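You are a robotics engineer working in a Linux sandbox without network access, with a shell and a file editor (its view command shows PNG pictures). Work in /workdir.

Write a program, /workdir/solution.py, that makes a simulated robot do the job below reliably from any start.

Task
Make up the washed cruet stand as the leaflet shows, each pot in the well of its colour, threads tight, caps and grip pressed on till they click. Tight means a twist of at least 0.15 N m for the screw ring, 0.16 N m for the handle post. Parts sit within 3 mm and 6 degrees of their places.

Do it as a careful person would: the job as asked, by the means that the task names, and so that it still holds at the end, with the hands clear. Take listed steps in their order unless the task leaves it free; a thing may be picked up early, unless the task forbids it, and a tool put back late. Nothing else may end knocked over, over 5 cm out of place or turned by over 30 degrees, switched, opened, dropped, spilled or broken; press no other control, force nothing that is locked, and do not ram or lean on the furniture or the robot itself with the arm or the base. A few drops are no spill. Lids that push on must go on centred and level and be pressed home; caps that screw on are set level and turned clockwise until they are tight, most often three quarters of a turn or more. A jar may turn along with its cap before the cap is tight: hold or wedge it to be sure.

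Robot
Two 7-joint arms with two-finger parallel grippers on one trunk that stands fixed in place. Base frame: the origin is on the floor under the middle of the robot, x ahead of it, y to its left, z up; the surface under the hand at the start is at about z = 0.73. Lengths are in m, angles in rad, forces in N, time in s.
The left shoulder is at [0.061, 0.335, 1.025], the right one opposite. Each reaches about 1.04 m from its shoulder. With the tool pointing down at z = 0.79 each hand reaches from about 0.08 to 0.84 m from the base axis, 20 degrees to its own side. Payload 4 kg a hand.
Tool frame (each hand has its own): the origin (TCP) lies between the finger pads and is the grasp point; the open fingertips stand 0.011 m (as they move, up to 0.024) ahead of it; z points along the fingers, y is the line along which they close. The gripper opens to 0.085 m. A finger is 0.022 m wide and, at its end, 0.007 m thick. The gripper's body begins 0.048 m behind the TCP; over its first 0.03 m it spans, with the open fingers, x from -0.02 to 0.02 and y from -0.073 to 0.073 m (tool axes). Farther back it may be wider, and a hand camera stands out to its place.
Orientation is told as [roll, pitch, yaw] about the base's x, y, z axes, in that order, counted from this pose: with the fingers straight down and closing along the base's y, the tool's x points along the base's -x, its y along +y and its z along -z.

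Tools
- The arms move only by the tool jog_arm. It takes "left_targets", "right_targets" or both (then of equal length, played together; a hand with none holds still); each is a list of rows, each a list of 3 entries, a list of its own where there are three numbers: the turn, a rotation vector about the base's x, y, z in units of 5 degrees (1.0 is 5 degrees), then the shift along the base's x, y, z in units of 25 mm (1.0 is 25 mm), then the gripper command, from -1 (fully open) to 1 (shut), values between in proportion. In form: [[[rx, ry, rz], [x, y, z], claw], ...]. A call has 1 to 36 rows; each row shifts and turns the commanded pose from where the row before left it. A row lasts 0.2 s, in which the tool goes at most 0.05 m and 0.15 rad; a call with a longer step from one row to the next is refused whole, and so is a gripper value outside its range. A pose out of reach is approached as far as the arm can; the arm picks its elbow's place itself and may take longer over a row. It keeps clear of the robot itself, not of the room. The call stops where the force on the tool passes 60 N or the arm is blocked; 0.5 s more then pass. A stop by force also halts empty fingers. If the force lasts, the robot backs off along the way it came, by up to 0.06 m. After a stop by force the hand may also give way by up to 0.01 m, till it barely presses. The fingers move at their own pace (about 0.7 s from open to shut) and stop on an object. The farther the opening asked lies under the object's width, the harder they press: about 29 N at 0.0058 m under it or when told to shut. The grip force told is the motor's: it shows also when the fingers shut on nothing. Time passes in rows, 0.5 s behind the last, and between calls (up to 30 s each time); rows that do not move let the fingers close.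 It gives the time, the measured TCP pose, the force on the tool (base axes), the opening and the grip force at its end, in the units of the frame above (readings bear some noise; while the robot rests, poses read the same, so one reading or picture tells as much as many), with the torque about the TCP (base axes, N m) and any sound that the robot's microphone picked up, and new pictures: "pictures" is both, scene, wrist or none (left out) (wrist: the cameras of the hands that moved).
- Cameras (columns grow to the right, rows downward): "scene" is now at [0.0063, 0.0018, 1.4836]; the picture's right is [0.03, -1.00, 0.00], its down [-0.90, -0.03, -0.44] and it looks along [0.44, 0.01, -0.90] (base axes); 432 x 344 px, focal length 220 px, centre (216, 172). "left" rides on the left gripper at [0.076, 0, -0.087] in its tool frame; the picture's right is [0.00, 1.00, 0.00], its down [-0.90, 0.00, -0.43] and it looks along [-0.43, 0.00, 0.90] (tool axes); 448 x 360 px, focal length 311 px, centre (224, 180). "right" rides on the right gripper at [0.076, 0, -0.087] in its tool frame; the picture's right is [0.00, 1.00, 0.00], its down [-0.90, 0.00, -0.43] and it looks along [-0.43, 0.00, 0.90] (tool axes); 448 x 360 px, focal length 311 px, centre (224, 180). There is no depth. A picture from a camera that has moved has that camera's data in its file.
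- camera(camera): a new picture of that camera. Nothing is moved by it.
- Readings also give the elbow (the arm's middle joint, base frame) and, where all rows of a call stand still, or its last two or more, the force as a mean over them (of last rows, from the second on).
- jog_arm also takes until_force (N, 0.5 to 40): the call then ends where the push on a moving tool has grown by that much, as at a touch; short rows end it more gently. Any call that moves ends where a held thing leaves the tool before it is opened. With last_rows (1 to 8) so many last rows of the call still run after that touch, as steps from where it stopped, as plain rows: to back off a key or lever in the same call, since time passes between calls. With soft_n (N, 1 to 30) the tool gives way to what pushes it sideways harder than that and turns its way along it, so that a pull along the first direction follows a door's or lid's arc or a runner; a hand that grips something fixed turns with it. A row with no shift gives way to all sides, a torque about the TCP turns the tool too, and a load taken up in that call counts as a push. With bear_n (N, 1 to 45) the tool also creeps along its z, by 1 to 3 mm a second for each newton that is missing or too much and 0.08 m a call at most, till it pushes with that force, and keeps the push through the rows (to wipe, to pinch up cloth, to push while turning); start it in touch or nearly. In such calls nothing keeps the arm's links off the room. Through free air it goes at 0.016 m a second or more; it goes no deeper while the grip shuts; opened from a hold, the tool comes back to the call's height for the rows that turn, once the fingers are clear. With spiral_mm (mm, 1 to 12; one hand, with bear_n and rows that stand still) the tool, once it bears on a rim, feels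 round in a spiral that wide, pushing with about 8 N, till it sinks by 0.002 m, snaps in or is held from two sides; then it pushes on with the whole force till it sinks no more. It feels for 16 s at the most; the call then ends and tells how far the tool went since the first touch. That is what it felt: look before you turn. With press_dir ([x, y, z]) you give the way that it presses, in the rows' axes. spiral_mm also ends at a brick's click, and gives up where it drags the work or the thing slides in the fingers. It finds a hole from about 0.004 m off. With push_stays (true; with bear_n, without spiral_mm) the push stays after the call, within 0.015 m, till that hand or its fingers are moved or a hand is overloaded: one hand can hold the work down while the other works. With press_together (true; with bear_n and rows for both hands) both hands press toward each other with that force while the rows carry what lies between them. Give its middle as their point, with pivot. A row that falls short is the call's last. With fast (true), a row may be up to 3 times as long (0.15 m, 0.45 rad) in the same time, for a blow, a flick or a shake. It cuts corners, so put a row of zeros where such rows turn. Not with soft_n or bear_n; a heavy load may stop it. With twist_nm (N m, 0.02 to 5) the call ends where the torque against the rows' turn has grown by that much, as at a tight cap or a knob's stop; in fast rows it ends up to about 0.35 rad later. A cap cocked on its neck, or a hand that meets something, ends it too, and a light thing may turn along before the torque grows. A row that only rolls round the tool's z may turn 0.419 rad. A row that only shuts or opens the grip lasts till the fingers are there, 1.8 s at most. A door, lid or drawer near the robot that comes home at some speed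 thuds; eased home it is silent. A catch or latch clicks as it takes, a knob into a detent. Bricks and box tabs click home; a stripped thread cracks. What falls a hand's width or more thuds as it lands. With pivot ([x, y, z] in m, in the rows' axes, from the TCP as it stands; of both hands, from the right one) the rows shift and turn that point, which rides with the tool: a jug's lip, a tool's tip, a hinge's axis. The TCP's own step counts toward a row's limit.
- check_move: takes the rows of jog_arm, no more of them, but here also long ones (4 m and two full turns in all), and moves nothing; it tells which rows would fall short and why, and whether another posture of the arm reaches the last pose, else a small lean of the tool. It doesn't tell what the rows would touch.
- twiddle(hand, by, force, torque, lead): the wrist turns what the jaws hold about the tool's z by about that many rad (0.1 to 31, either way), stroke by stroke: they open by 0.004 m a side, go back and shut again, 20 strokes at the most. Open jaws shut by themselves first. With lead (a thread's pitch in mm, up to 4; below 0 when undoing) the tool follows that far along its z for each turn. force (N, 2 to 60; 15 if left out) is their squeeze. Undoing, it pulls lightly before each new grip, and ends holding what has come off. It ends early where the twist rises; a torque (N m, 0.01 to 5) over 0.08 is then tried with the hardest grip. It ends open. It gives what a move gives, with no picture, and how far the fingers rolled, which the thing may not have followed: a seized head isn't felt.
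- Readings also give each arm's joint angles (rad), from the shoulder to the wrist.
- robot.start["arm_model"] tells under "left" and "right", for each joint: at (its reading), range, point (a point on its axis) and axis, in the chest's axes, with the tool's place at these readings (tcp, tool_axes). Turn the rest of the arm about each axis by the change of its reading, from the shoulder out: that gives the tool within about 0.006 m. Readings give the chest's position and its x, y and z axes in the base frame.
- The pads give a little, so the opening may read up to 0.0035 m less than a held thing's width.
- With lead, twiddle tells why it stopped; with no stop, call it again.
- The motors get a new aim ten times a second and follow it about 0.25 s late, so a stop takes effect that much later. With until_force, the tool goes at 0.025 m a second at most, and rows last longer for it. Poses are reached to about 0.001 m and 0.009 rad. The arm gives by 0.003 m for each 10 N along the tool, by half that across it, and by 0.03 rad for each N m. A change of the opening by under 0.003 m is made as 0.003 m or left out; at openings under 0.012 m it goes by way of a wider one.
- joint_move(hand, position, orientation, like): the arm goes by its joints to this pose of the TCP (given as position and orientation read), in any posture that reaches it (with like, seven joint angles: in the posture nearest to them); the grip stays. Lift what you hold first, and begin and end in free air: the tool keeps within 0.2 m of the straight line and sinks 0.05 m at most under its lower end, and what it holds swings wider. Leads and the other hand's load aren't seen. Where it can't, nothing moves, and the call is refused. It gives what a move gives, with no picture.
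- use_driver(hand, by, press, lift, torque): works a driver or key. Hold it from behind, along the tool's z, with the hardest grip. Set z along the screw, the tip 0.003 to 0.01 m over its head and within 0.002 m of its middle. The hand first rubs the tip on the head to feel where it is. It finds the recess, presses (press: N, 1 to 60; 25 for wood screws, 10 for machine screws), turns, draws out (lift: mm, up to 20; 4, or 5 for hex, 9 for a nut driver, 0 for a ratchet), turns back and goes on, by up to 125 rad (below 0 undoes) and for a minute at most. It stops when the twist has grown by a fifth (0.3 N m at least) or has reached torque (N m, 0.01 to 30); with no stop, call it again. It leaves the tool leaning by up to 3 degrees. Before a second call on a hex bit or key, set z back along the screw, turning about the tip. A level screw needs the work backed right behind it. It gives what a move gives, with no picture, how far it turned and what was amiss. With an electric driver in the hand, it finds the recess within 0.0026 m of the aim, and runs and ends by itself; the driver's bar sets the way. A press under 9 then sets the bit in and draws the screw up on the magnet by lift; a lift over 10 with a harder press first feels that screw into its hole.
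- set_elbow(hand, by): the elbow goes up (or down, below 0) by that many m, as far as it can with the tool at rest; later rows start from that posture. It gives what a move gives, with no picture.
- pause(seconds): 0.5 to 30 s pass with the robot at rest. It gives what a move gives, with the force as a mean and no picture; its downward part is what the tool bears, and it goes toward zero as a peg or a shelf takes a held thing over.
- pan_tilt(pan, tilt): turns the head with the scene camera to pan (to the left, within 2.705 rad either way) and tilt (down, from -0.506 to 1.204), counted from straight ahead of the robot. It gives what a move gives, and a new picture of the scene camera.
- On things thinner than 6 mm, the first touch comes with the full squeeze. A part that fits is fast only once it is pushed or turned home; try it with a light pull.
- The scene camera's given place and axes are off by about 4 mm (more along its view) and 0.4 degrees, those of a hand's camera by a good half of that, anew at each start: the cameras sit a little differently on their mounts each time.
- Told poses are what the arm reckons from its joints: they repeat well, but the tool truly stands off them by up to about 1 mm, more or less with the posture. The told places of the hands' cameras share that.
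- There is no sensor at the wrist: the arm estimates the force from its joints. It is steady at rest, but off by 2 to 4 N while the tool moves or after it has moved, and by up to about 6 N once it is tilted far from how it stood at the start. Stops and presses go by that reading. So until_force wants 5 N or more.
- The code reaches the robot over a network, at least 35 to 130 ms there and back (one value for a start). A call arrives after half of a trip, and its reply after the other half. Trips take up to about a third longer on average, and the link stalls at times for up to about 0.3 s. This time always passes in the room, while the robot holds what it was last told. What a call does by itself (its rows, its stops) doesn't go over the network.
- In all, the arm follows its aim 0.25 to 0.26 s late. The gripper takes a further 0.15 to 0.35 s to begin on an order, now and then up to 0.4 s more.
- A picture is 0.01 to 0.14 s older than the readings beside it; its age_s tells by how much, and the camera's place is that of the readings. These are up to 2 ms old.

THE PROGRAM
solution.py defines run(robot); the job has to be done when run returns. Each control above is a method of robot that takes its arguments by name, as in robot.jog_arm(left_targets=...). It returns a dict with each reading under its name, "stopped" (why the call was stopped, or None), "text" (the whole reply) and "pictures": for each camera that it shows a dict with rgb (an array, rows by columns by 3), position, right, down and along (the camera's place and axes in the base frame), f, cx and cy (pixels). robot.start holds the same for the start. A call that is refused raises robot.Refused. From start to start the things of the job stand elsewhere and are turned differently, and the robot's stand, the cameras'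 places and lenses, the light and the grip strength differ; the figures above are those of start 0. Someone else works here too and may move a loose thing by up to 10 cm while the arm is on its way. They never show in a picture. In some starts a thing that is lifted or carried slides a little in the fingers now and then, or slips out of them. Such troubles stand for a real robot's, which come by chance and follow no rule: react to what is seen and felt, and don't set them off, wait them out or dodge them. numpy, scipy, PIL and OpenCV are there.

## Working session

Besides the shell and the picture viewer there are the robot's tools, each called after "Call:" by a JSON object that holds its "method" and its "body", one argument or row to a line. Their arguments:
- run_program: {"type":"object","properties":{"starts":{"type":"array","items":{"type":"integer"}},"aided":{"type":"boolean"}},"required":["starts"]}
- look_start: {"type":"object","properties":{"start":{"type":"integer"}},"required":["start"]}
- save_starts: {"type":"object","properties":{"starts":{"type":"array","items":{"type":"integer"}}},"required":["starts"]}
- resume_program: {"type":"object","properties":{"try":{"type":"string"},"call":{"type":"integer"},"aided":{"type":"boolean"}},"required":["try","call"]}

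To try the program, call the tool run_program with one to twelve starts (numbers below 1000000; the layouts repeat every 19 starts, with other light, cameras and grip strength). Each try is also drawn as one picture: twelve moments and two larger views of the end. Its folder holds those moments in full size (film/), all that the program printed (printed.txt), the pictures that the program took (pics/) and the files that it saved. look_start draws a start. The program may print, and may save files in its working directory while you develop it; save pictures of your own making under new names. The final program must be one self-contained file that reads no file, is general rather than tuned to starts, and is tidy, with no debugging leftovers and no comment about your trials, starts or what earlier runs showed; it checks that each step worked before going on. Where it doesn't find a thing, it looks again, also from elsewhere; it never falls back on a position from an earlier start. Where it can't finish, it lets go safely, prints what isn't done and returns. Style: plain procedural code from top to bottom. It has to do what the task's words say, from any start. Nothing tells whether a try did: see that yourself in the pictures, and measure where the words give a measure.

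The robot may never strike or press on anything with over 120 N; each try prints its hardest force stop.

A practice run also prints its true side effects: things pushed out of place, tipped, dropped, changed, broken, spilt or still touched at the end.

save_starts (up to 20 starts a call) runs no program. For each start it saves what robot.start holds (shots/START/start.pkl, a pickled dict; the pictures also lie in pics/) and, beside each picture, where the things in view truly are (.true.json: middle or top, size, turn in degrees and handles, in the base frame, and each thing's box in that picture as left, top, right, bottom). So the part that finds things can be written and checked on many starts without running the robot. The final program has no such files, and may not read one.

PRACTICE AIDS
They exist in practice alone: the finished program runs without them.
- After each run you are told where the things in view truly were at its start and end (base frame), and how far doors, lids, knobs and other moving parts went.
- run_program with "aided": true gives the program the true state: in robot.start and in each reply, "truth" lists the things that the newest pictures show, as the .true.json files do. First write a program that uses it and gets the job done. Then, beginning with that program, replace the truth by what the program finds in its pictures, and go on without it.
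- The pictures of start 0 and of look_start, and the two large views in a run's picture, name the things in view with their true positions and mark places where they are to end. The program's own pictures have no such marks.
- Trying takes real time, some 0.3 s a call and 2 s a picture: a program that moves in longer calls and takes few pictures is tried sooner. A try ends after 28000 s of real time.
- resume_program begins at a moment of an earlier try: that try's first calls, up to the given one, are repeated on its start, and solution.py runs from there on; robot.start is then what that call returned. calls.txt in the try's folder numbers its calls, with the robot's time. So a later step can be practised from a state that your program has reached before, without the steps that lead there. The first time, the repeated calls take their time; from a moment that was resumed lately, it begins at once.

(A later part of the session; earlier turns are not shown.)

View /workdir/view/all0.png

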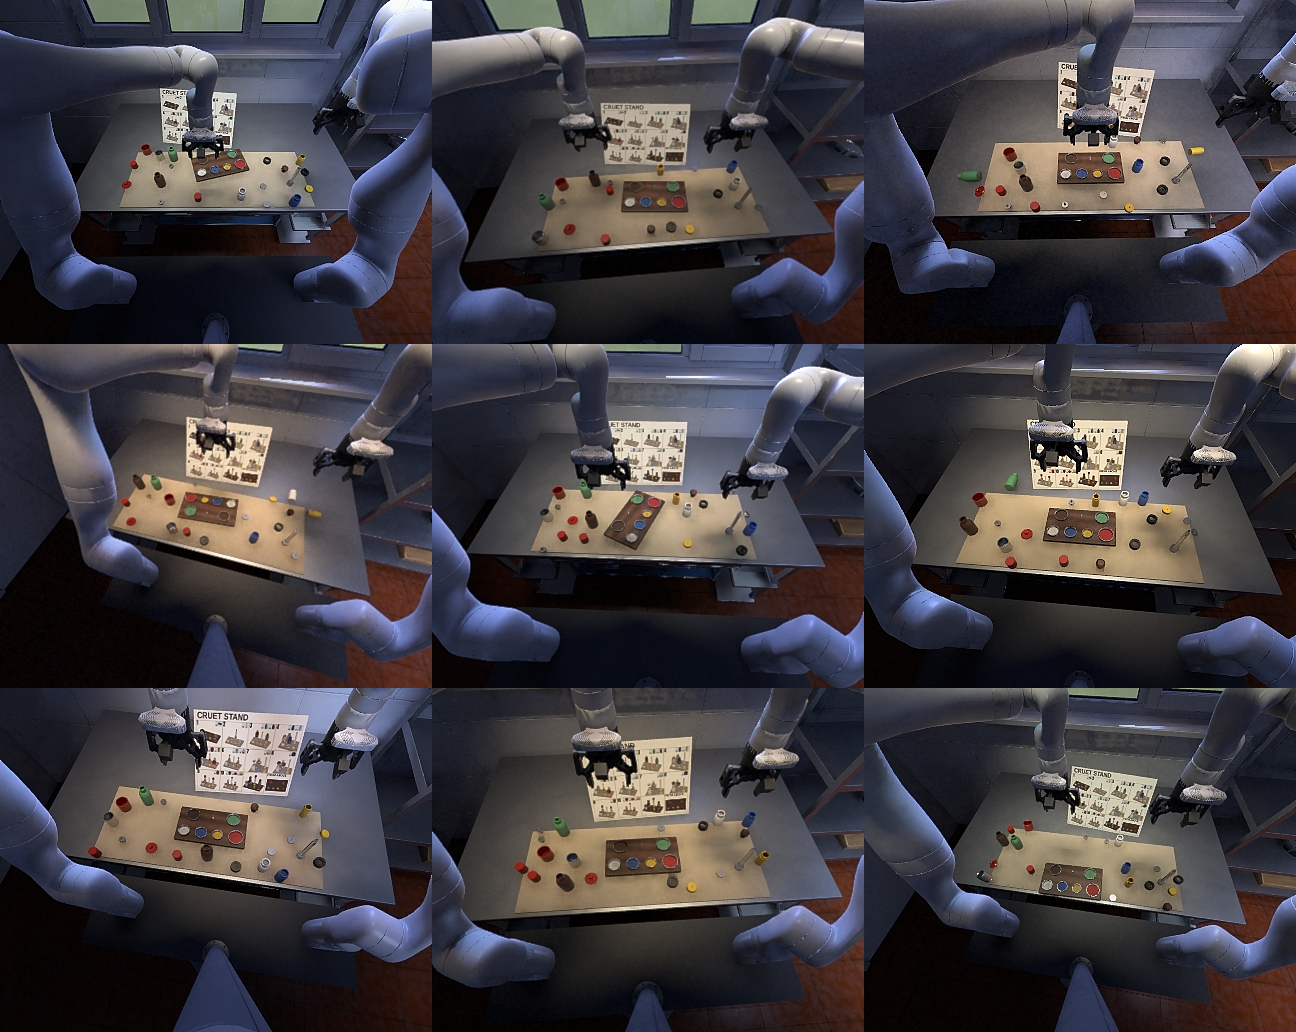

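View /workdir/view/all1.png

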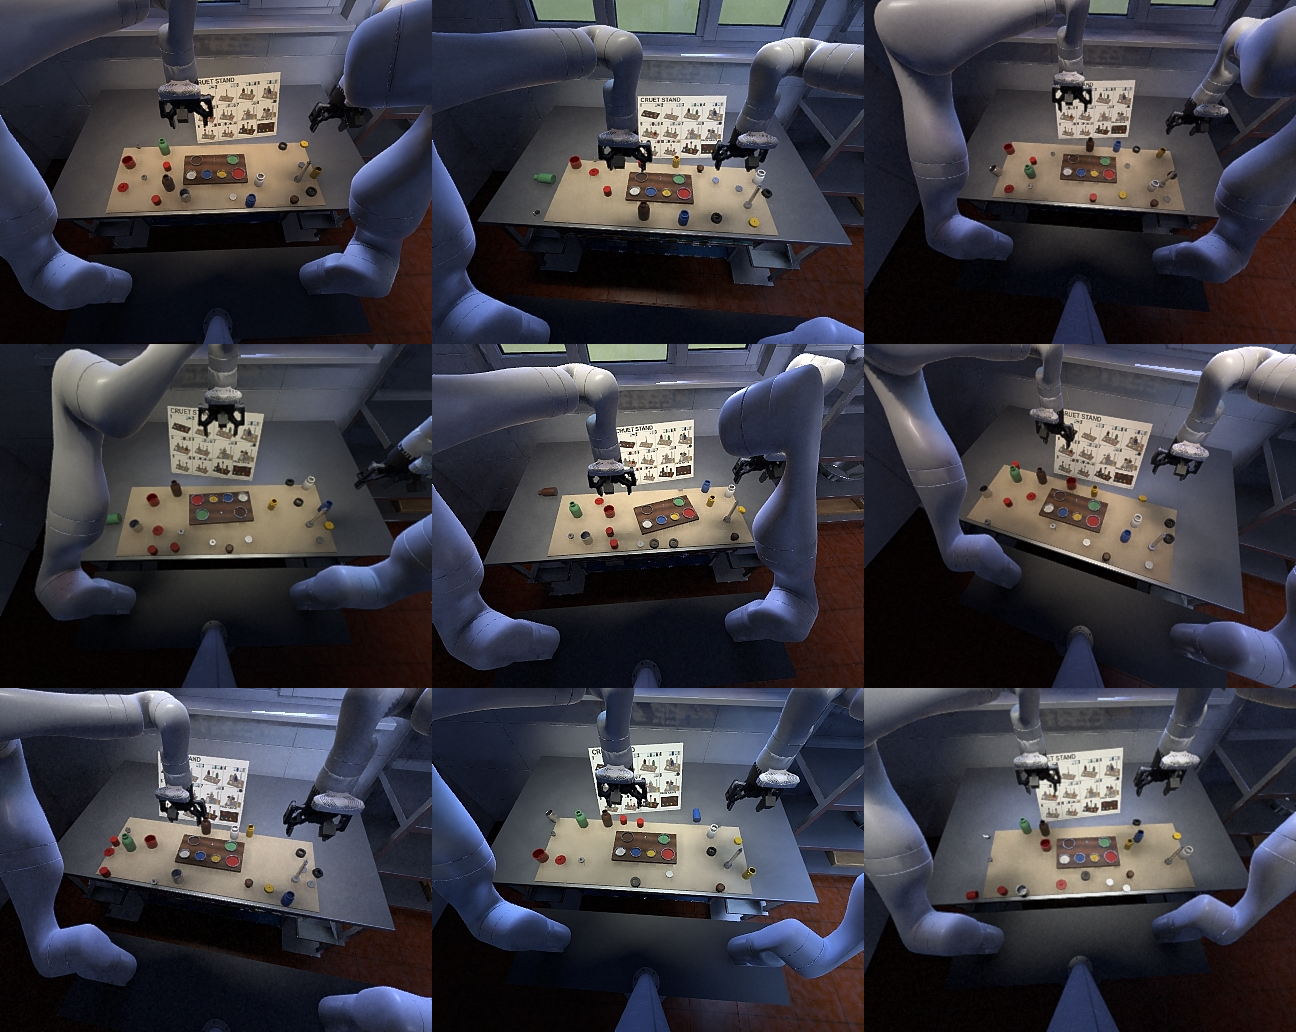

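```bash
cd /workdir; cat > dev/base.py <<'E'
import numpy as np, cv2, pickle, json, os, sys
from scipy.spatial.transform import Rotation as Rot
R0=np.diag([-1.,1.,-1.])
def rpy2R(o): return Rot.from_euler('xyz',o).as_matrix()@R0
def R2rpy(R): return Rot.from_matrix(R@R0).as_euler('xyz')
def ray(c,u,v): 
    return np.array(c['along'])+np.array(c['right'])*(u-c['cx'])/c['f']+np.array(c['down'])*(v-c['cy'])/c['f']
def onz(c,u,v,z):
    d=ray(c,u,v); p=np.array(c['position']); return p+d*(z-p[2])/d[2]
def proj(c,P):
    d=np.asarray(P)-np.array(c['position']); z=d@np.array(c['along'])
    return np.stack([c['cx']+c['f']*(d@np.array(c['right']))/z,c['cy']+c['f']*(d@np.array(c['down']))/z],-1)
E
python3 -c "
import sys; sys.path.insert(0,'dev')
from base import *
d=pickle.load(open('shots/7/start.pkl','rb')); c=d['pictures']['scene']
print(onz(c,193,103,.73),onz(c,292,107,.73), ray(c,194,22),ray(c,307,27)); print(d['text'])
"
cat > solution.py <<'E'
import numpy as np, os, sys
from scipy.spatial.transform import Rotation as Rot
R0=np.diag([-1.,1.,-1.])
def rpy2R(o): return Rot.from_euler('xyz',o).as_matrix()@R0
def run(robot):
    print(os.getcwd(), os.listdir('.'), os.path.exists('/workdir/dev/base.py'), [a for a in dir(robot) if not a.startswith('_')])
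    st=[robot.start]
    def go(h,p,o,pic='wrist'):
        r=st[0]; p0=np.array(r[h+'_position']); Ra=rpy2R(r[h+'_orientation']); Rb=rpy2R(o)
        w=Rot.from_matrix(Rb@Ra.T).as_rotvec(); d=np.array(p)-p0
        n=int(max(1,np.ceil(np.linalg.norm(d)/0.04),np.ceil(np.linalg.norm(w)/0.12)))
        rows=[[list(w/n/np.radians(5)),list(d/n/0.025),-1]]*n
        st[0]=robot.jog_arm(**{h+'_targets':rows},pictures=pic)
        print(st[0]['text'])
    go('left',[0.40,0.05,1.0],[0,-0.6,0])
    for z,x in ((0.98,0.53),(0.90,0.49),(0.86,0.47)):
        for y in (0.13,0.03,-0.07):
            go('left',[x,y,z],[0,-0.7,0])
    print(st[0].keys())
E
```

```text
[0.61027346 0.20718882 0.73      ] [ 0.6550325  -0.24552427  0.73      ] [ 1.03112646  0.26507484 -0.66114798] [ 1.09143388 -0.29519671 -0.67017638]
time: 0.0
left_position: [0.4265, 0.1724, 1.0649]
left_orientation: [0.0, 0.0, 0.0]
left_wrist_force: [0.0, 0.0, 0.0]
left_moment: [0.0, 0.0, 0.0]
left_gripper_width: 0.0853
left_gripper_force: 0.0
left_joint angles: [0.047, 0.251, -0.461, 1.536, 0.112, 1.382, 2.623]
left_elbow: [0.1619, 0.331, 1.4329]
right_position: [0.4943, -0.2276, 1.0234]
right_orientation: [-0.002, -0.002, -0.002]
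right_wrist_force: [0.0, 0.0, 0.0]
right_moment: [0.0, 0.0, 0.0]
right_gripper_width: 0.0853
right_gripper_force: 0.1
right_joint angles: [-0.389, 0.531, -1.005, 1.48, 0.452, 1.377, 2.499]
right_elbow: [0.2501, -0.4171, 1.3901]
chest position: [-0.0002, -0.0001, 1.0247]
chest axes: [[1.0, 0.0, 0.0], [0.0, 1.0, 0.0], [0.0, 0.0, 1.0]]
head pan, tilt: [0.148, 1.201]
```

Call:
{"method": "run_program", "body": {
  "starts": [7]
}}

```text
start 7: the program ran to its end; ended at 16 s after 10 calls; force stops 0; side effects: none; picture: runs/003_start7/film.png
truly, at the start (base frame, m): cruet tray middle [0.42, 0.09, 0.755], turned -90.0 degrees; brown cruet middle [0.291, 0.088, 0.783], turned 159.0 degrees; pourer middle [0.511, 0.32, 0.754], turned 77.0 degrees; green cruet middle [0.51, 0.39, 0.783], turned -90.0 degrees; pourer middle [0.306, 0.441, 0.754], turned -34.0 degrees; white shaker middle [0.275, -0.133, 0.771], turned -109.0 degrees; sifter middle [0.41, -0.24, 0.745], turned 145.0 degrees; blue shaker middle [0.245, -0.201, 0.771], turned 111.0 degrees; sifter middle [0.346, -0.162, 0.745], turned 167.0 degrees; red chilli pot middle [0.464, 0.481, 0.76], turned 116.0 degrees; steel liner middle [0.381, 0.507, 0.764], turned -13.0 degrees; red lid middle [0.289, 0.315, 0.752], turned 1.0 degrees; yellow toothpick pot middle [0.547, -0.292, 0.768], turned 178.0 degrees; dust cap middle [0.269, 0.202, 0.757], turned -133.0 degrees; dust cap middle [0.232, 0.524, 0.757], turned -92.0 degrees; screw ring middle [0.261, -0.03, 0.748], turned -139.0 degrees
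truly, at the end (base frame, m): cruet tray middle [0.42, 0.09, 0.755], turned -90.0 degrees; brown cruet middle [0.291, 0.088, 0.783], turned 159.0 degrees; green cruet middle [0.51, 0.39, 0.783], turned -90.0 degrees; white shaker middle [0.275, -0.133, 0.771], turned -109.0 degrees; sifter middle [0.41, -0.24, 0.745], turned 145.0 degrees; blue shaker middle [0.245, -0.201, 0.771], turned 111.0 degrees; sifter middle [0.346, -0.162, 0.745], turned 167.0 degrees; red lid middle [0.289, 0.315, 0.752], turned 1.0 degrees; yellow toothpick pot middle [0.547, -0.292, 0.768], turned 178.0 degrees; dust cap middle [0.269, 0.202, 0.757], turned -133.0 degrees; screw ring middle [0.261, -0.03, 0.748], turned -139.0 degrees; screw ring middle [0.329, -0.352, 0.748], turned 126.0 degrees; yellow cap middle [0.464, -0.38, 0.743], turned -127.0 degrees; handle post middle [0.35, -0.28, 0.811], turned -90.0 degrees; wooden grip middle [0.537, -0.077, 0.756], turned 142.0 degrees; beige prep board middle [0.4, 0.09, 0.734], turned -90.0 degrees

right_gripper_width: 0.0853
right_gripper_force: 0.1
right_joint angles: [-0.389, 0.531, -1.005, 1.48, 0.452, 1.377, 2.501]
right_elbow: [0.2489, -0.4169, 1.3909]
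left joints allow a turn about the tool's z of: [3.665, -3.665]
chest position: [-0.0002, -0.0, 1.0247]
chest axes: [[1.0, 0.0, 0.0], [0.0, 1.0, -0.0001], [0.0, 0.0001, 1.0]]
head pan, tilt: [0.148, 1.201]
time: 14.4
left_position: [0.4706, 0.0286, 0.8588]
left_orientation: [0.01, -0.689, -0.002]
left_wrist_force: [1.7, 0.4, 1.2]
left_moment: [-0.18, 0.26, -0.04]
left_gripper_width: 0.0853
left_gripper_force: 0.1
left_joint angles: [0.901, 0.578, -0.077, 2.093, 1.529, 0.593, 0.803]
left_elbow: [0.2071, 0.1538, 1.3771]
right_position: [0.4943, -0.2276, 1.0233]
right_orientation: [-0.002, -0.002, -0.002]
right_wrist_force: [0.3, -0.1, 0.1]
right_moment: [0.08, 0.01, -0.05]
right_gripper_width: 0.0853
right_gripper_force: 0.0
right_joint angles: [-0.389, 0.531, -1.005, 1.48, 0.452, 1.377, 2.499]
right_elbow: [0.25, -0.417, 1.3899]
left joints allow a turn about the tool's z of: [2.269, -3.84]
chest position: [-0.0002, -0.0001, 1.0247]
chest axes: [[1.0, 0.0, 0.0], [0.0, 1.0, 0.0], [0.0, 0.0, 1.0]]
head pan, tilt: [0.148, 1.201]
time: 15.8
left_position: [0.4696, -0.0699, 0.8606]
left_orientation: [-0.009, -0.708, 0.008]
left_wrist_force: [0.6, 0.1, 0.9]
left_moment: [-0.1, -0.01, -0.07]
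left_gripper_width: 0.0853
left_gripper_force: 0.1
left_joint angles: [0.988, 0.695, -0.147, 1.827, 1.312, 0.733, 0.97]
left_elbow: [0.2119, 0.1089, 1.349]
right_position: [0.4943, -0.2278, 1.0234]
right_orientation: [-0.002, -0.002, -0.002]
right_wrist_force: [0.4, 0.1, 0.1]
right_moment: [0.04, 0.0, -0.04]
right_gripper_width: 0.0853
right_gripper_force: 0.0
right_joint angles: [-0.389, 0.531, -1.005, 1.48, 0.452, 1.377, 2.499]
right_elbow: [0.25, -0.417, 1.3899]
left joints allow a turn about the tool's z of: [2.094, -5.061]
chest position: [-0.0002, -0.0001, 1.0247]
chest axes: [[1.0, 0.0, 0.0], [0.0, 1.0, 0.0], [0.0, 0.0, 1.0]]
head pan, tilt: [0.148, 1.201]
dict_keys(['stopped', 'text', 'time', 'left_position', 'left_orientation', 'left_wrist_force', 'left_moment', 'left_gripper_width', 'left_gripper_force', 'left_joint angles', 'left_elbow', 'right_position', 'right_orientation', 'right_wrist_force', 'right_moment', 'right_gripper_width', 'right_gripper_force', 'right_joint angles', 'right_elbow', "left joints allow a turn about the tool's z of", 'chest position', 'chest axes', 'head pan, tilt', 'pictures'])
```

```bash
cd /workdir; ls runs/003_start7 runs/003_start7/pics runs/003_start7/film; head -3 runs/003_start7/printed.txt; cat runs/003_start7/calls.txt | cut -c1-200; python3 -c "
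from PIL import Image
import glob
f=sorted(glob.glob('runs/003_start7/pics/*left.png'))[-9:]
W=Image.new('RGB',(448*3,360*3))
for i,x in enumerate(f): W.paste(Image.open(x).rotate(180),((i%3)*448,(i//3)*360))
W.save('view/a.png')"
```

```text
runs/003_start7:
calls.txt
film
film.png
pics
printed.txt
solution.py

runs/003_start7/film:
00_0s.png
01_0s.png
02_6s.png
03_6s.png
04_6s.png
05_6s.png
06_11s.png
07_11s.png
08_11s.png
09_11s.png
10_16s.png
11_16s.png

runs/003_start7/pics:
000_left.json
000_left.png
000_right.json
000_right.png
000_scene.json
000_scene.png
001_left.json
001_left.png
002_left.json
002_left.png
003_left.json
003_left.png
004_left.json
004_left.png
006_left.json
006_left.png
007_left.json
007_left.png
008_left.json
008_left.png
010_left.json
010_left.png
011_left.json
011_left.png
012_left.json
012_left.png
/workdir/runs/003_start7 ['.link', 'solution.py', 'printed.txt', 'pics'] True ['Refused', 'start']
time: 1.9
left_position: [0.3997, 0.05, 0.9996]
1 1.9 s jog_arm
2 3.5 s jog_arm
3 4.7 s jog_arm
4 6.0 s jog_arm
5 8.1 s jog_arm
6 10.1 s jog_arm
7 11.3 s jog_arm
8 13.2 s jog_arm
9 14.4 s jog_arm
10 15.8 s jog_arm
```

View /workdir/view/a.png

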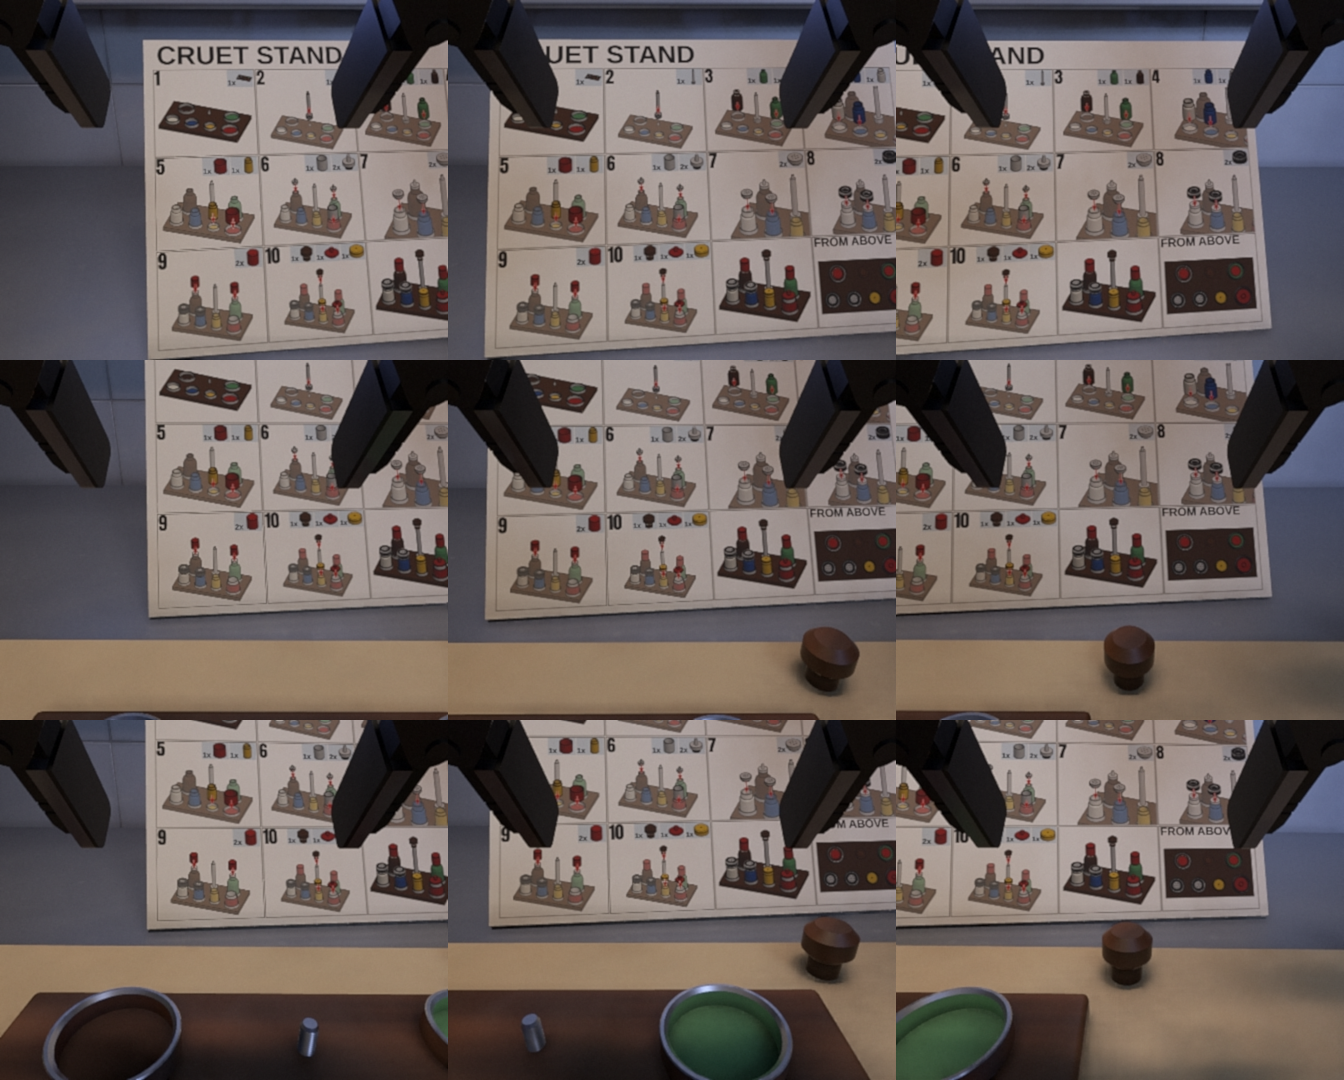

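View /workdir/runs/003_start7/film.png

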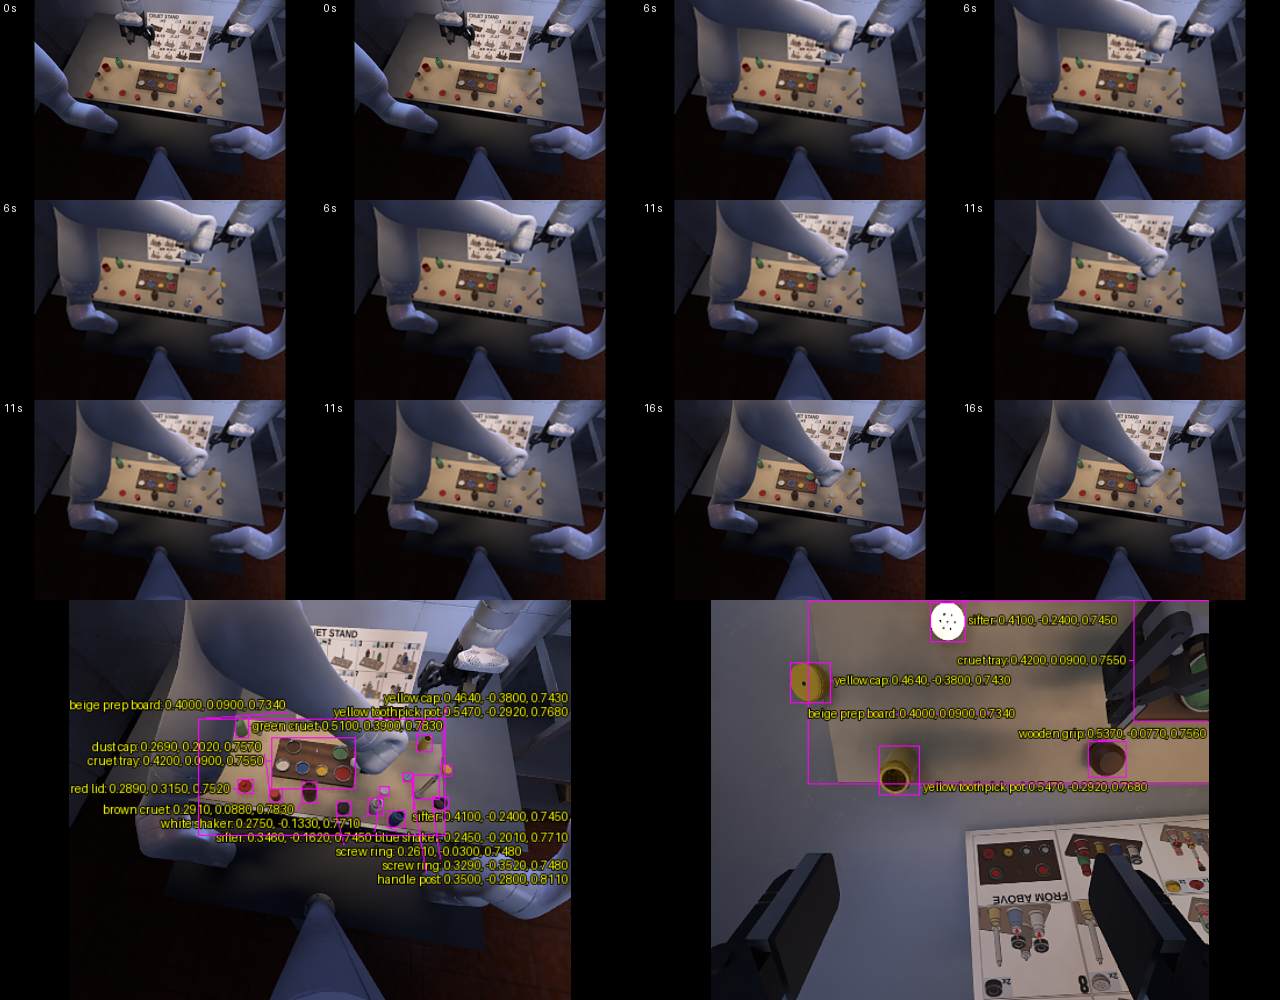

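```bash
cd /workdir; cat > dev/xl.py <<'E'
# exploration helpers
import sys; sys.path.insert(0,'/workdir/dev')
from base import *
class X:
    def __init__(s,robot):
        s.rb=robot; s.r=robot.start; s.g={'left':-1,'right':-1}; s.log=[]
    def pose(s,h): return np.array(s.r[h+'_position']), rpy2R(s.r[h+'_orientation'])
    def call(s,name,tag=None,**k):
        r=getattr(s.rb,name)(**k)
        if 'left_position' in r: s.r=r
        if r.get('pictures') and tag:
            for c,p in r['pictures'].items(): s.log.append(dict(tag=tag,cam=c,pic=p,truth=r.get('truth'),r={a:b for a,b in r.items() if a not in('pictures','truth')}))
        return r
    def go(s,h,p,R=None,g=None,tag=None,step=0.04,hold=0,**k):
        p0,Ra=s.pose(h)
        if R is None: R=Ra
        if np.shape(R)==(3,): R=rpy2R(R)
        if g is not None: s.g[h]=g
        w=Rot.from_matrix(R@Ra.T).as_rotvec(); d=np.array(p)-p0
        n=int(max(1,np.ceil(np.linalg.norm(d)/step),np.ceil(np.linalg.norm(w)/0.13)))
        rows=[[list(w/n/np.radians(5)),list(d/n/0.025),s.g[h]]]*n+[[[0,0,0],[0,0,0],s.g[h]]]*hold
        if tag and 'pictures' not in k: k['pictures']='wrist'
        while len(rows)>36:
            s.call('jog_arm',**{h+'_targets':rows[:36]}); rows=rows[36:]
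        return s.call('jog_arm',tag,**{h+'_targets':rows},**k)
    def rel(s,h,d=(0,0,0),w=(0,0,0),n=1,g=None,tag=None,hold=0,**k):
        if g is not None: s.g[h]=g
        if tag and 'pictures' not in k: k['pictures']='wrist'
        rows=[[list(np.array(w)/n/np.radians(5)),list(np.array(d)/n/0.025),s.g[h]]]*n+[[[0,0,0],[0,0,0],s.g[h]]]*hold
        return s.call('jog_arm',tag,**{h+'_targets':rows},**k)
    def show(s,h,t=''):
        r=s.r; known=('time','left_','right_','chest','head','left j','right j')
        extra=[l for l in r['text'].split('\n') if not l.startswith(known) and not l.startswith('pictures')]
        print(t,r['time'],r[h+'_position'],r[h+'_orientation'],'F',r[h+'_wrist_force'],'M',r[h+'_moment'],'w',r[h+'_gripper_width'],r[h+'_gripper_force'],extra)
    def save(s): pickle.dump(s.log,open('log.pkl','wb'))
CAMP=np.array([0.076,0,-0.087]); CAMA=np.array([-0.4308,0,0.9024])
def lookpose(P,dist,o):
    R=rpy2R(o); return np.array(P)-dist*(R@CAMA)-R@CAMP,R
E
cat > solution.py <<'E'
import sys; sys.path.insert(0,'/workdir/dev')
from xl import *
def run(robot):
    x=X(robot)
    x.go('right',[0.45,-0.45,1.05])
    x.go('left',[0.45,0.05,1.0],[0,-0.8,0.1])
    for z in (0.97,0.875,0.79):
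        for y in (0.10,-0.12):
            P=[0.632+0.1*(-0.02-y)+(z-0.73)*0.32,y,z]
            p,R=lookpose(P,0.175,[0,-0.8,0.1])
            x.go('left',p,R,tag='leaf'); x.show('left')
    x.go('left',[0.45,0.05,1.0])
    x.go('left',[0.40,0.25,1.0],[0,0,0])
    T={'brown':[0.291, 0.088, 0.783],'pourer':[0.511, 0.32, 0.754],'green':[0.51, 0.39, 0.783],'chilli':[0.464, 0.481, 0.76],'liner':[0.381, 0.507, 0.764],'lid':[0.289, 0.315, 0.752],'dust':[0.269, 0.202, 0.757],'stud':[0.46,0.09,0.76]}
    for n,P in T.items():
        for o,d in (([0,0.44,0],0.22),([0,-0.35,0],0.20)):
            p,R=lookpose(P,d,o); print(n,p)
            x.go('left',p,R,tag=n)
    x.go('left',[0.40,0.4,1.0],[0,0,0])
    T={'white':[0.275, -0.133, 0.771],'sifter':[0.41, -0.24, 0.745],'yellow':[0.547, -0.292, 0.768],'ring':[0.261, -0.03, 0.748],'ycap':[0.464, -0.38, 0.743],'post':[0.35, -0.28, 0.85],'grip':[0.537, -0.077, 0.756]}
    for n,P in T.items():
        for o,d in (([0,0.44,0],0.22),([0,-0.35,0],0.20)):
            p,R=lookpose(P,d,o); print(n,p)
            q=x.pose('right')[0]; x.go('right',[q[0],q[1],0.96]); x.go('right',[p[0],p[1],0.96],R)
            x.go('right',p,R,tag=n)
    x.save()
E
```

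```text
(no output)
```

Call:
{"method": "run_program", "body": {
  "starts": [7],
  "aided": true
}}

```text
start 7: the program ran to its end; ended at 130 s after 69 calls; force stops 0; side effects: none; picture: runs/004_start7/film.png
truly, at the start (base frame, m): cruet tray middle [0.42, 0.09, 0.755], turned -90.0 degrees; brown cruet middle [0.291, 0.088, 0.783], turned 159.0 degrees; pourer middle [0.511, 0.32, 0.754], turned 77.0 degrees; green cruet middle [0.51, 0.39, 0.783], turned -90.0 degrees; pourer middle [0.306, 0.441, 0.754], turned -34.0 degrees; white shaker middle [0.275, -0.133, 0.771], turned -109.0 degrees; sifter middle [0.41, -0.24, 0.745], turned 145.0 degrees; blue shaker middle [0.245, -0.201, 0.771], turned 111.0 degrees; sifter middle [0.346, -0.162, 0.745], turned 167.0 degrees; red chilli pot middle [0.464, 0.481, 0.76], turned 116.0 degrees; steel liner middle [0.381, 0.507, 0.764], turned -13.0 degrees; red lid middle [0.289, 0.315, 0.752], turned 1.0 degrees; yellow toothpick pot middle [0.547, -0.292, 0.768], turned 178.0 degrees; dust cap middle [0.269, 0.202, 0.757], turned -133.0 degrees; dust cap middle [0.232, 0.524, 0.757], turned -92.0 degrees; screw ring middle [0.261, -0.03, 0.748], turned -139.0 degrees
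truly, at the end (base frame, m): cruet tray middle [0.42, 0.09, 0.755], turned -90.0 degrees; brown cruet middle [0.291, 0.088, 0.783], turned 159.0 degrees; pourer middle [0.511, 0.32, 0.754], turned 77.0 degrees; green cruet middle [0.51, 0.39, 0.783], turned -90.0 degrees; pourer middle [0.306, 0.441, 0.754], turned -34.0 degrees; white shaker middle [0.275, -0.133, 0.771], turned -109.0 degrees; sifter middle [0.41, -0.24, 0.745], turned 145.0 degrees; blue shaker middle [0.245, -0.201, 0.771], turned 111.0 degrees; sifter middle [0.346, -0.162, 0.745], turned 167.0 degrees; red chilli pot middle [0.464, 0.481, 0.76], turned 116.0 degrees; steel liner middle [0.381, 0.507, 0.764], turned -13.0 degrees; red lid middle [0.289, 0.315, 0.752], turned 1.0 degrees; yellow toothpick pot middle [0.547, -0.292, 0.768], turned 178.0 degrees; dust cap middle [0.269, 0.202, 0.757], turned -133.0 degrees; dust cap middle [0.232, 0.524, 0.757], turned -92.0 degrees; screw ring middle [0.261, -0.03, 0.748], turned -139.0 degrees
 6.1 [0.6466, 0.0936, 1.0199] [0.0, -0.794, 0.098] F [0.0, -1.1, 0.8] M [-0.11, -0.14, -0.04] w 0.0853 0.0 []
 8.0 [0.6684, -0.1243, 1.0191] [0.002, -0.803, 0.099] F [1.3, 0.0, 0.8] M [-0.18, -0.03, -0.04] w 0.0853 0.1 []
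 10.0 [0.6161, 0.0952, 0.9251] [-0.003, -0.806, 0.098] F [-1.0, -1.3, 1.1] M [0.11, -0.29, 0.08] w 0.0853 0.0 []
 12.6 [0.6393, -0.1251, 0.9261] [-0.002, -0.797, 0.106] F [-1.3, -0.3, 0.6] M [-0.15, -0.2, -0.14] w 0.0853 0.0 []
 14.8 [0.5889, 0.0958, 0.84] [0.004, -0.799, 0.101] F [0.9, -1.7, 1.1] M [0.15, -0.16, 0.15] w 0.0853 0.1 []
 16.6 [0.6102, -0.1257, 0.8394] [0.0, -0.796, 0.097] F [0.0, 0.0, -1.9] M [-0.17, -0.38, 0.01] w 0.0853 0.0 []
brown [0.32151656 0.088      0.89190258]
brown [0.24940189 0.088      0.86732872]
pourer [0.54151656 0.32       0.86290258]
pourer [0.46940189 0.32       0.83832872]
green [0.54051656 0.39       0.89190258]
green [0.46840189 0.39       0.86732872]
chilli [0.49451656 0.481      0.86890258]
chilli [0.42240189 0.481      0.84432872]
liner [0.41151656 0.507      0.87290258]
liner [0.33940189 0.507      0.84832872]
lid [0.31951656 0.315      0.86090258]
lid [0.24740189 0.315      0.83632872]
dust [0.29951656 0.202      0.86590258]
dust [0.22740189 0.202      0.84132872]
stud [0.49051656 0.09       0.86890258]
stud [0.41840189 0.09       0.84432872]
white [ 0.30551656 -0.133       0.87990258]
white [ 0.23340189 -0.133       0.85532872]
sifter [ 0.44051656 -0.24        0.85390258]
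sifter [ 0.36840189 -0.24        0.82932872]
yellow [ 0.57751656 -0.292       0.87690258]
yellow [ 0.50540189 -0.292       0.85232872]
ring [ 0.29151656 -0.03        0.85690258]
ring [ 0.21940189 -0.03        0.83232872]
ycap [ 0.49451656 -0.38        0.85190258]
ycap [ 0.42240189 -0.38        0.82732872]
post [ 0.38051656 -0.28        0.95890258]
post [ 0.30840189 -0.28        0.93432872]
grip [ 0.56751656 -0.077       0.86490258]
grip [ 0.49540189 -0.077       0.84032872]
```

```bash
cd /workdir; ls runs
```

```text
002_start1
003_start7
004_start7
```

```bash
cd /workdir; cat > dev/mont.py <<'E'
import numpy as np, cv2
from PIL import Image
def mont(ims,cols,fn,labels=None):
    h=max(i.shape[0] for i in ims); w=max(i.shape[1] for i in ims); rows=(len(ims)+cols-1)//cols
    W=np.zeros((rows*h,cols*w,3),np.uint8)
    for k,i in enumerate(ims):
        i=np.ascontiguousarray(i).copy()
        if i.ndim==2: i=np.dstack([i]*3)
        if labels: cv2.putText(i,str(labels[k]),(2,12),cv2.FONT_HERSHEY_SIMPLEX,0.42,(255,255,0),1,cv2.LINE_AA)
        W[k//cols*h:k//cols*h+i.shape[0],k%cols*w:k%cols*w+i.shape[1]]=i
    Image.fromarray(W).save(fn)
def gam(i,g=0.6): return (255*(i/255.)**g).astype(np.uint8)
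E
python3 -c "
import sys; sys.path.insert(0,'dev')
from base import *; from mont import *
L=pickle.load(open('runs/004_start7/log.pkl','rb'))
ims=[cv2.resize(gam(l['pic']['rgb'][::-1,::-1],.7)[70:300],None,fx=1.7,fy=1.7,interpolation=cv2.INTER_CUBIC) for l in L if l['tag']=='leaf']
mont(ims,2,'view/a.png')
th={}
for l in L:
    tr=l['truth']
    for t in (tr['things'] if isinstance(tr,dict) else tr): th[t['name']]=t
for t in th.values(): print(t)
print(type(L[8]['truth']), len(L[8]['truth']))
ls=[l for l in L if l['tag']!='leaf']
ims=[cv2.resize(gam(l['pic']['rgb'][::-1,::-1],.6)[100:260,164:284],None,fx=2,fy=2,interpolation=cv2.INTER_CUBIC) for l in ls]
mont(ims[:16],6,'view/b.png',[l['tag'] for l in ls]);mont(ims[16:],6,'view/c.png',[l['tag'] for l in ls[16:]])
"; ls -l --time-style=full-iso runs/004_start7/
```

```text
{'name': 'cruet tray', 'centre': [0.42, 0.09, 0.755], 'size': [0.29, 0.16, 0.034], 'yaw': -90.0, 'tilt': 0, 'foot_top_z': [0.738, 0.772]}
{'name': 'brown cruet', 'centre': [0.291, 0.088, 0.783], 'size': [0.048, 0.048, 0.09], 'yaw': 159.0, 'tilt': 0, 'foot_top_z': [0.738, 0.828]}
{'name': 'pourer', 'centre': [0.306, 0.441, 0.754], 'size': [0.026, 0.026, 0.032], 'yaw': -34.0, 'tilt': 0, 'foot_top_z': [0.738, 0.77]}
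{'name': 'green cruet', 'centre': [0.51, 0.39, 0.783], 'size': [0.048, 0.048, 0.09], 'yaw': -90.0, 'tilt': 0, 'foot_top_z': [0.738, 0.828]}
{'name': 'white shaker', 'centre': [0.275, -0.133, 0.771], 'size': [0.04, 0.04, 0.066], 'yaw': -109.0, 'tilt': 0, 'foot_top_z': [0.738, 0.804]}
{'name': 'sifter', 'centre': [0.346, -0.162, 0.745], 'size': [0.031, 0.031, 0.015], 'yaw': 167.0, 'tilt': 0, 'foot_top_z': [0.738, 0.753]}
{'name': 'blue shaker', 'centre': [0.245, -0.201, 0.771], 'size': [0.04, 0.04, 0.066], 'yaw': 111.0, 'tilt': 0, 'foot_top_z': [0.738, 0.804]}
{'name': 'red chilli pot', 'centre': [0.464, 0.481, 0.76], 'size': [0.052, 0.052, 0.044], 'yaw': 116.0, 'tilt': 0, 'foot_top_z': [0.738, 0.782]}
{'name': 'steel liner', 'centre': [0.381, 0.507, 0.764], 'size': [0.044, 0.044, 0.052], 'yaw': -13.0, 'tilt': 0, 'foot_top_z': [0.738, 0.79]}
{'name': 'red lid', 'centre': [0.289, 0.315, 0.752], 'size': [0.048, 0.048, 0.028], 'yaw': 1.0, 'tilt': 0, 'foot_top_z': [0.738, 0.766]}
{'name': 'yellow toothpick pot', 'centre': [0.547, -0.292, 0.768], 'size': [0.034, 0.034, 0.06], 'yaw': 178.0, 'tilt': 0, 'foot_top_z': [0.738, 0.798]}
{'name': 'dust cap', 'centre': [0.232, 0.524, 0.757], 'size': [0.034, 0.034, 0.038], 'yaw': -92.0, 'tilt': 0, 'foot_top_z': [0.738, 0.776]}
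{'name': 'screw ring', 'centre': [0.261, -0.03, 0.748], 'size': [0.041, 0.041, 0.02], 'yaw': -139.0, 'tilt': 0, 'foot_top_z': [0.738, 0.757]}
<class 'list'> 16
total 18368
-rw-r--r-- 1 agent agent     1247 1970-01-01 00:00:00.000000000 +0000 calls.txt
drwxr-xr-x 2 agent agent     4096 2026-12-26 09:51:37.999283036 +0000 film
-rw-r--r-- 1 agent agent  1196859 1970-01-01 00:00:00.000000000 +0000 film.png
-rw-r--r-- 1 agent agent 17584164 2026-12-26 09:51:25.507283597 +0000 log.pkl
drwxr-xr-x 2 agent agent     4096 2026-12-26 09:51:25.470626579 +0000 pics
-rw-r--r-- 1 agent agent     1934 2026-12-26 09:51:17.635283950 +0000 printed.txt
-rw-r--r-- 1 agent agent     1404 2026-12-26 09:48:46.608752151 +0000 solution.py
```

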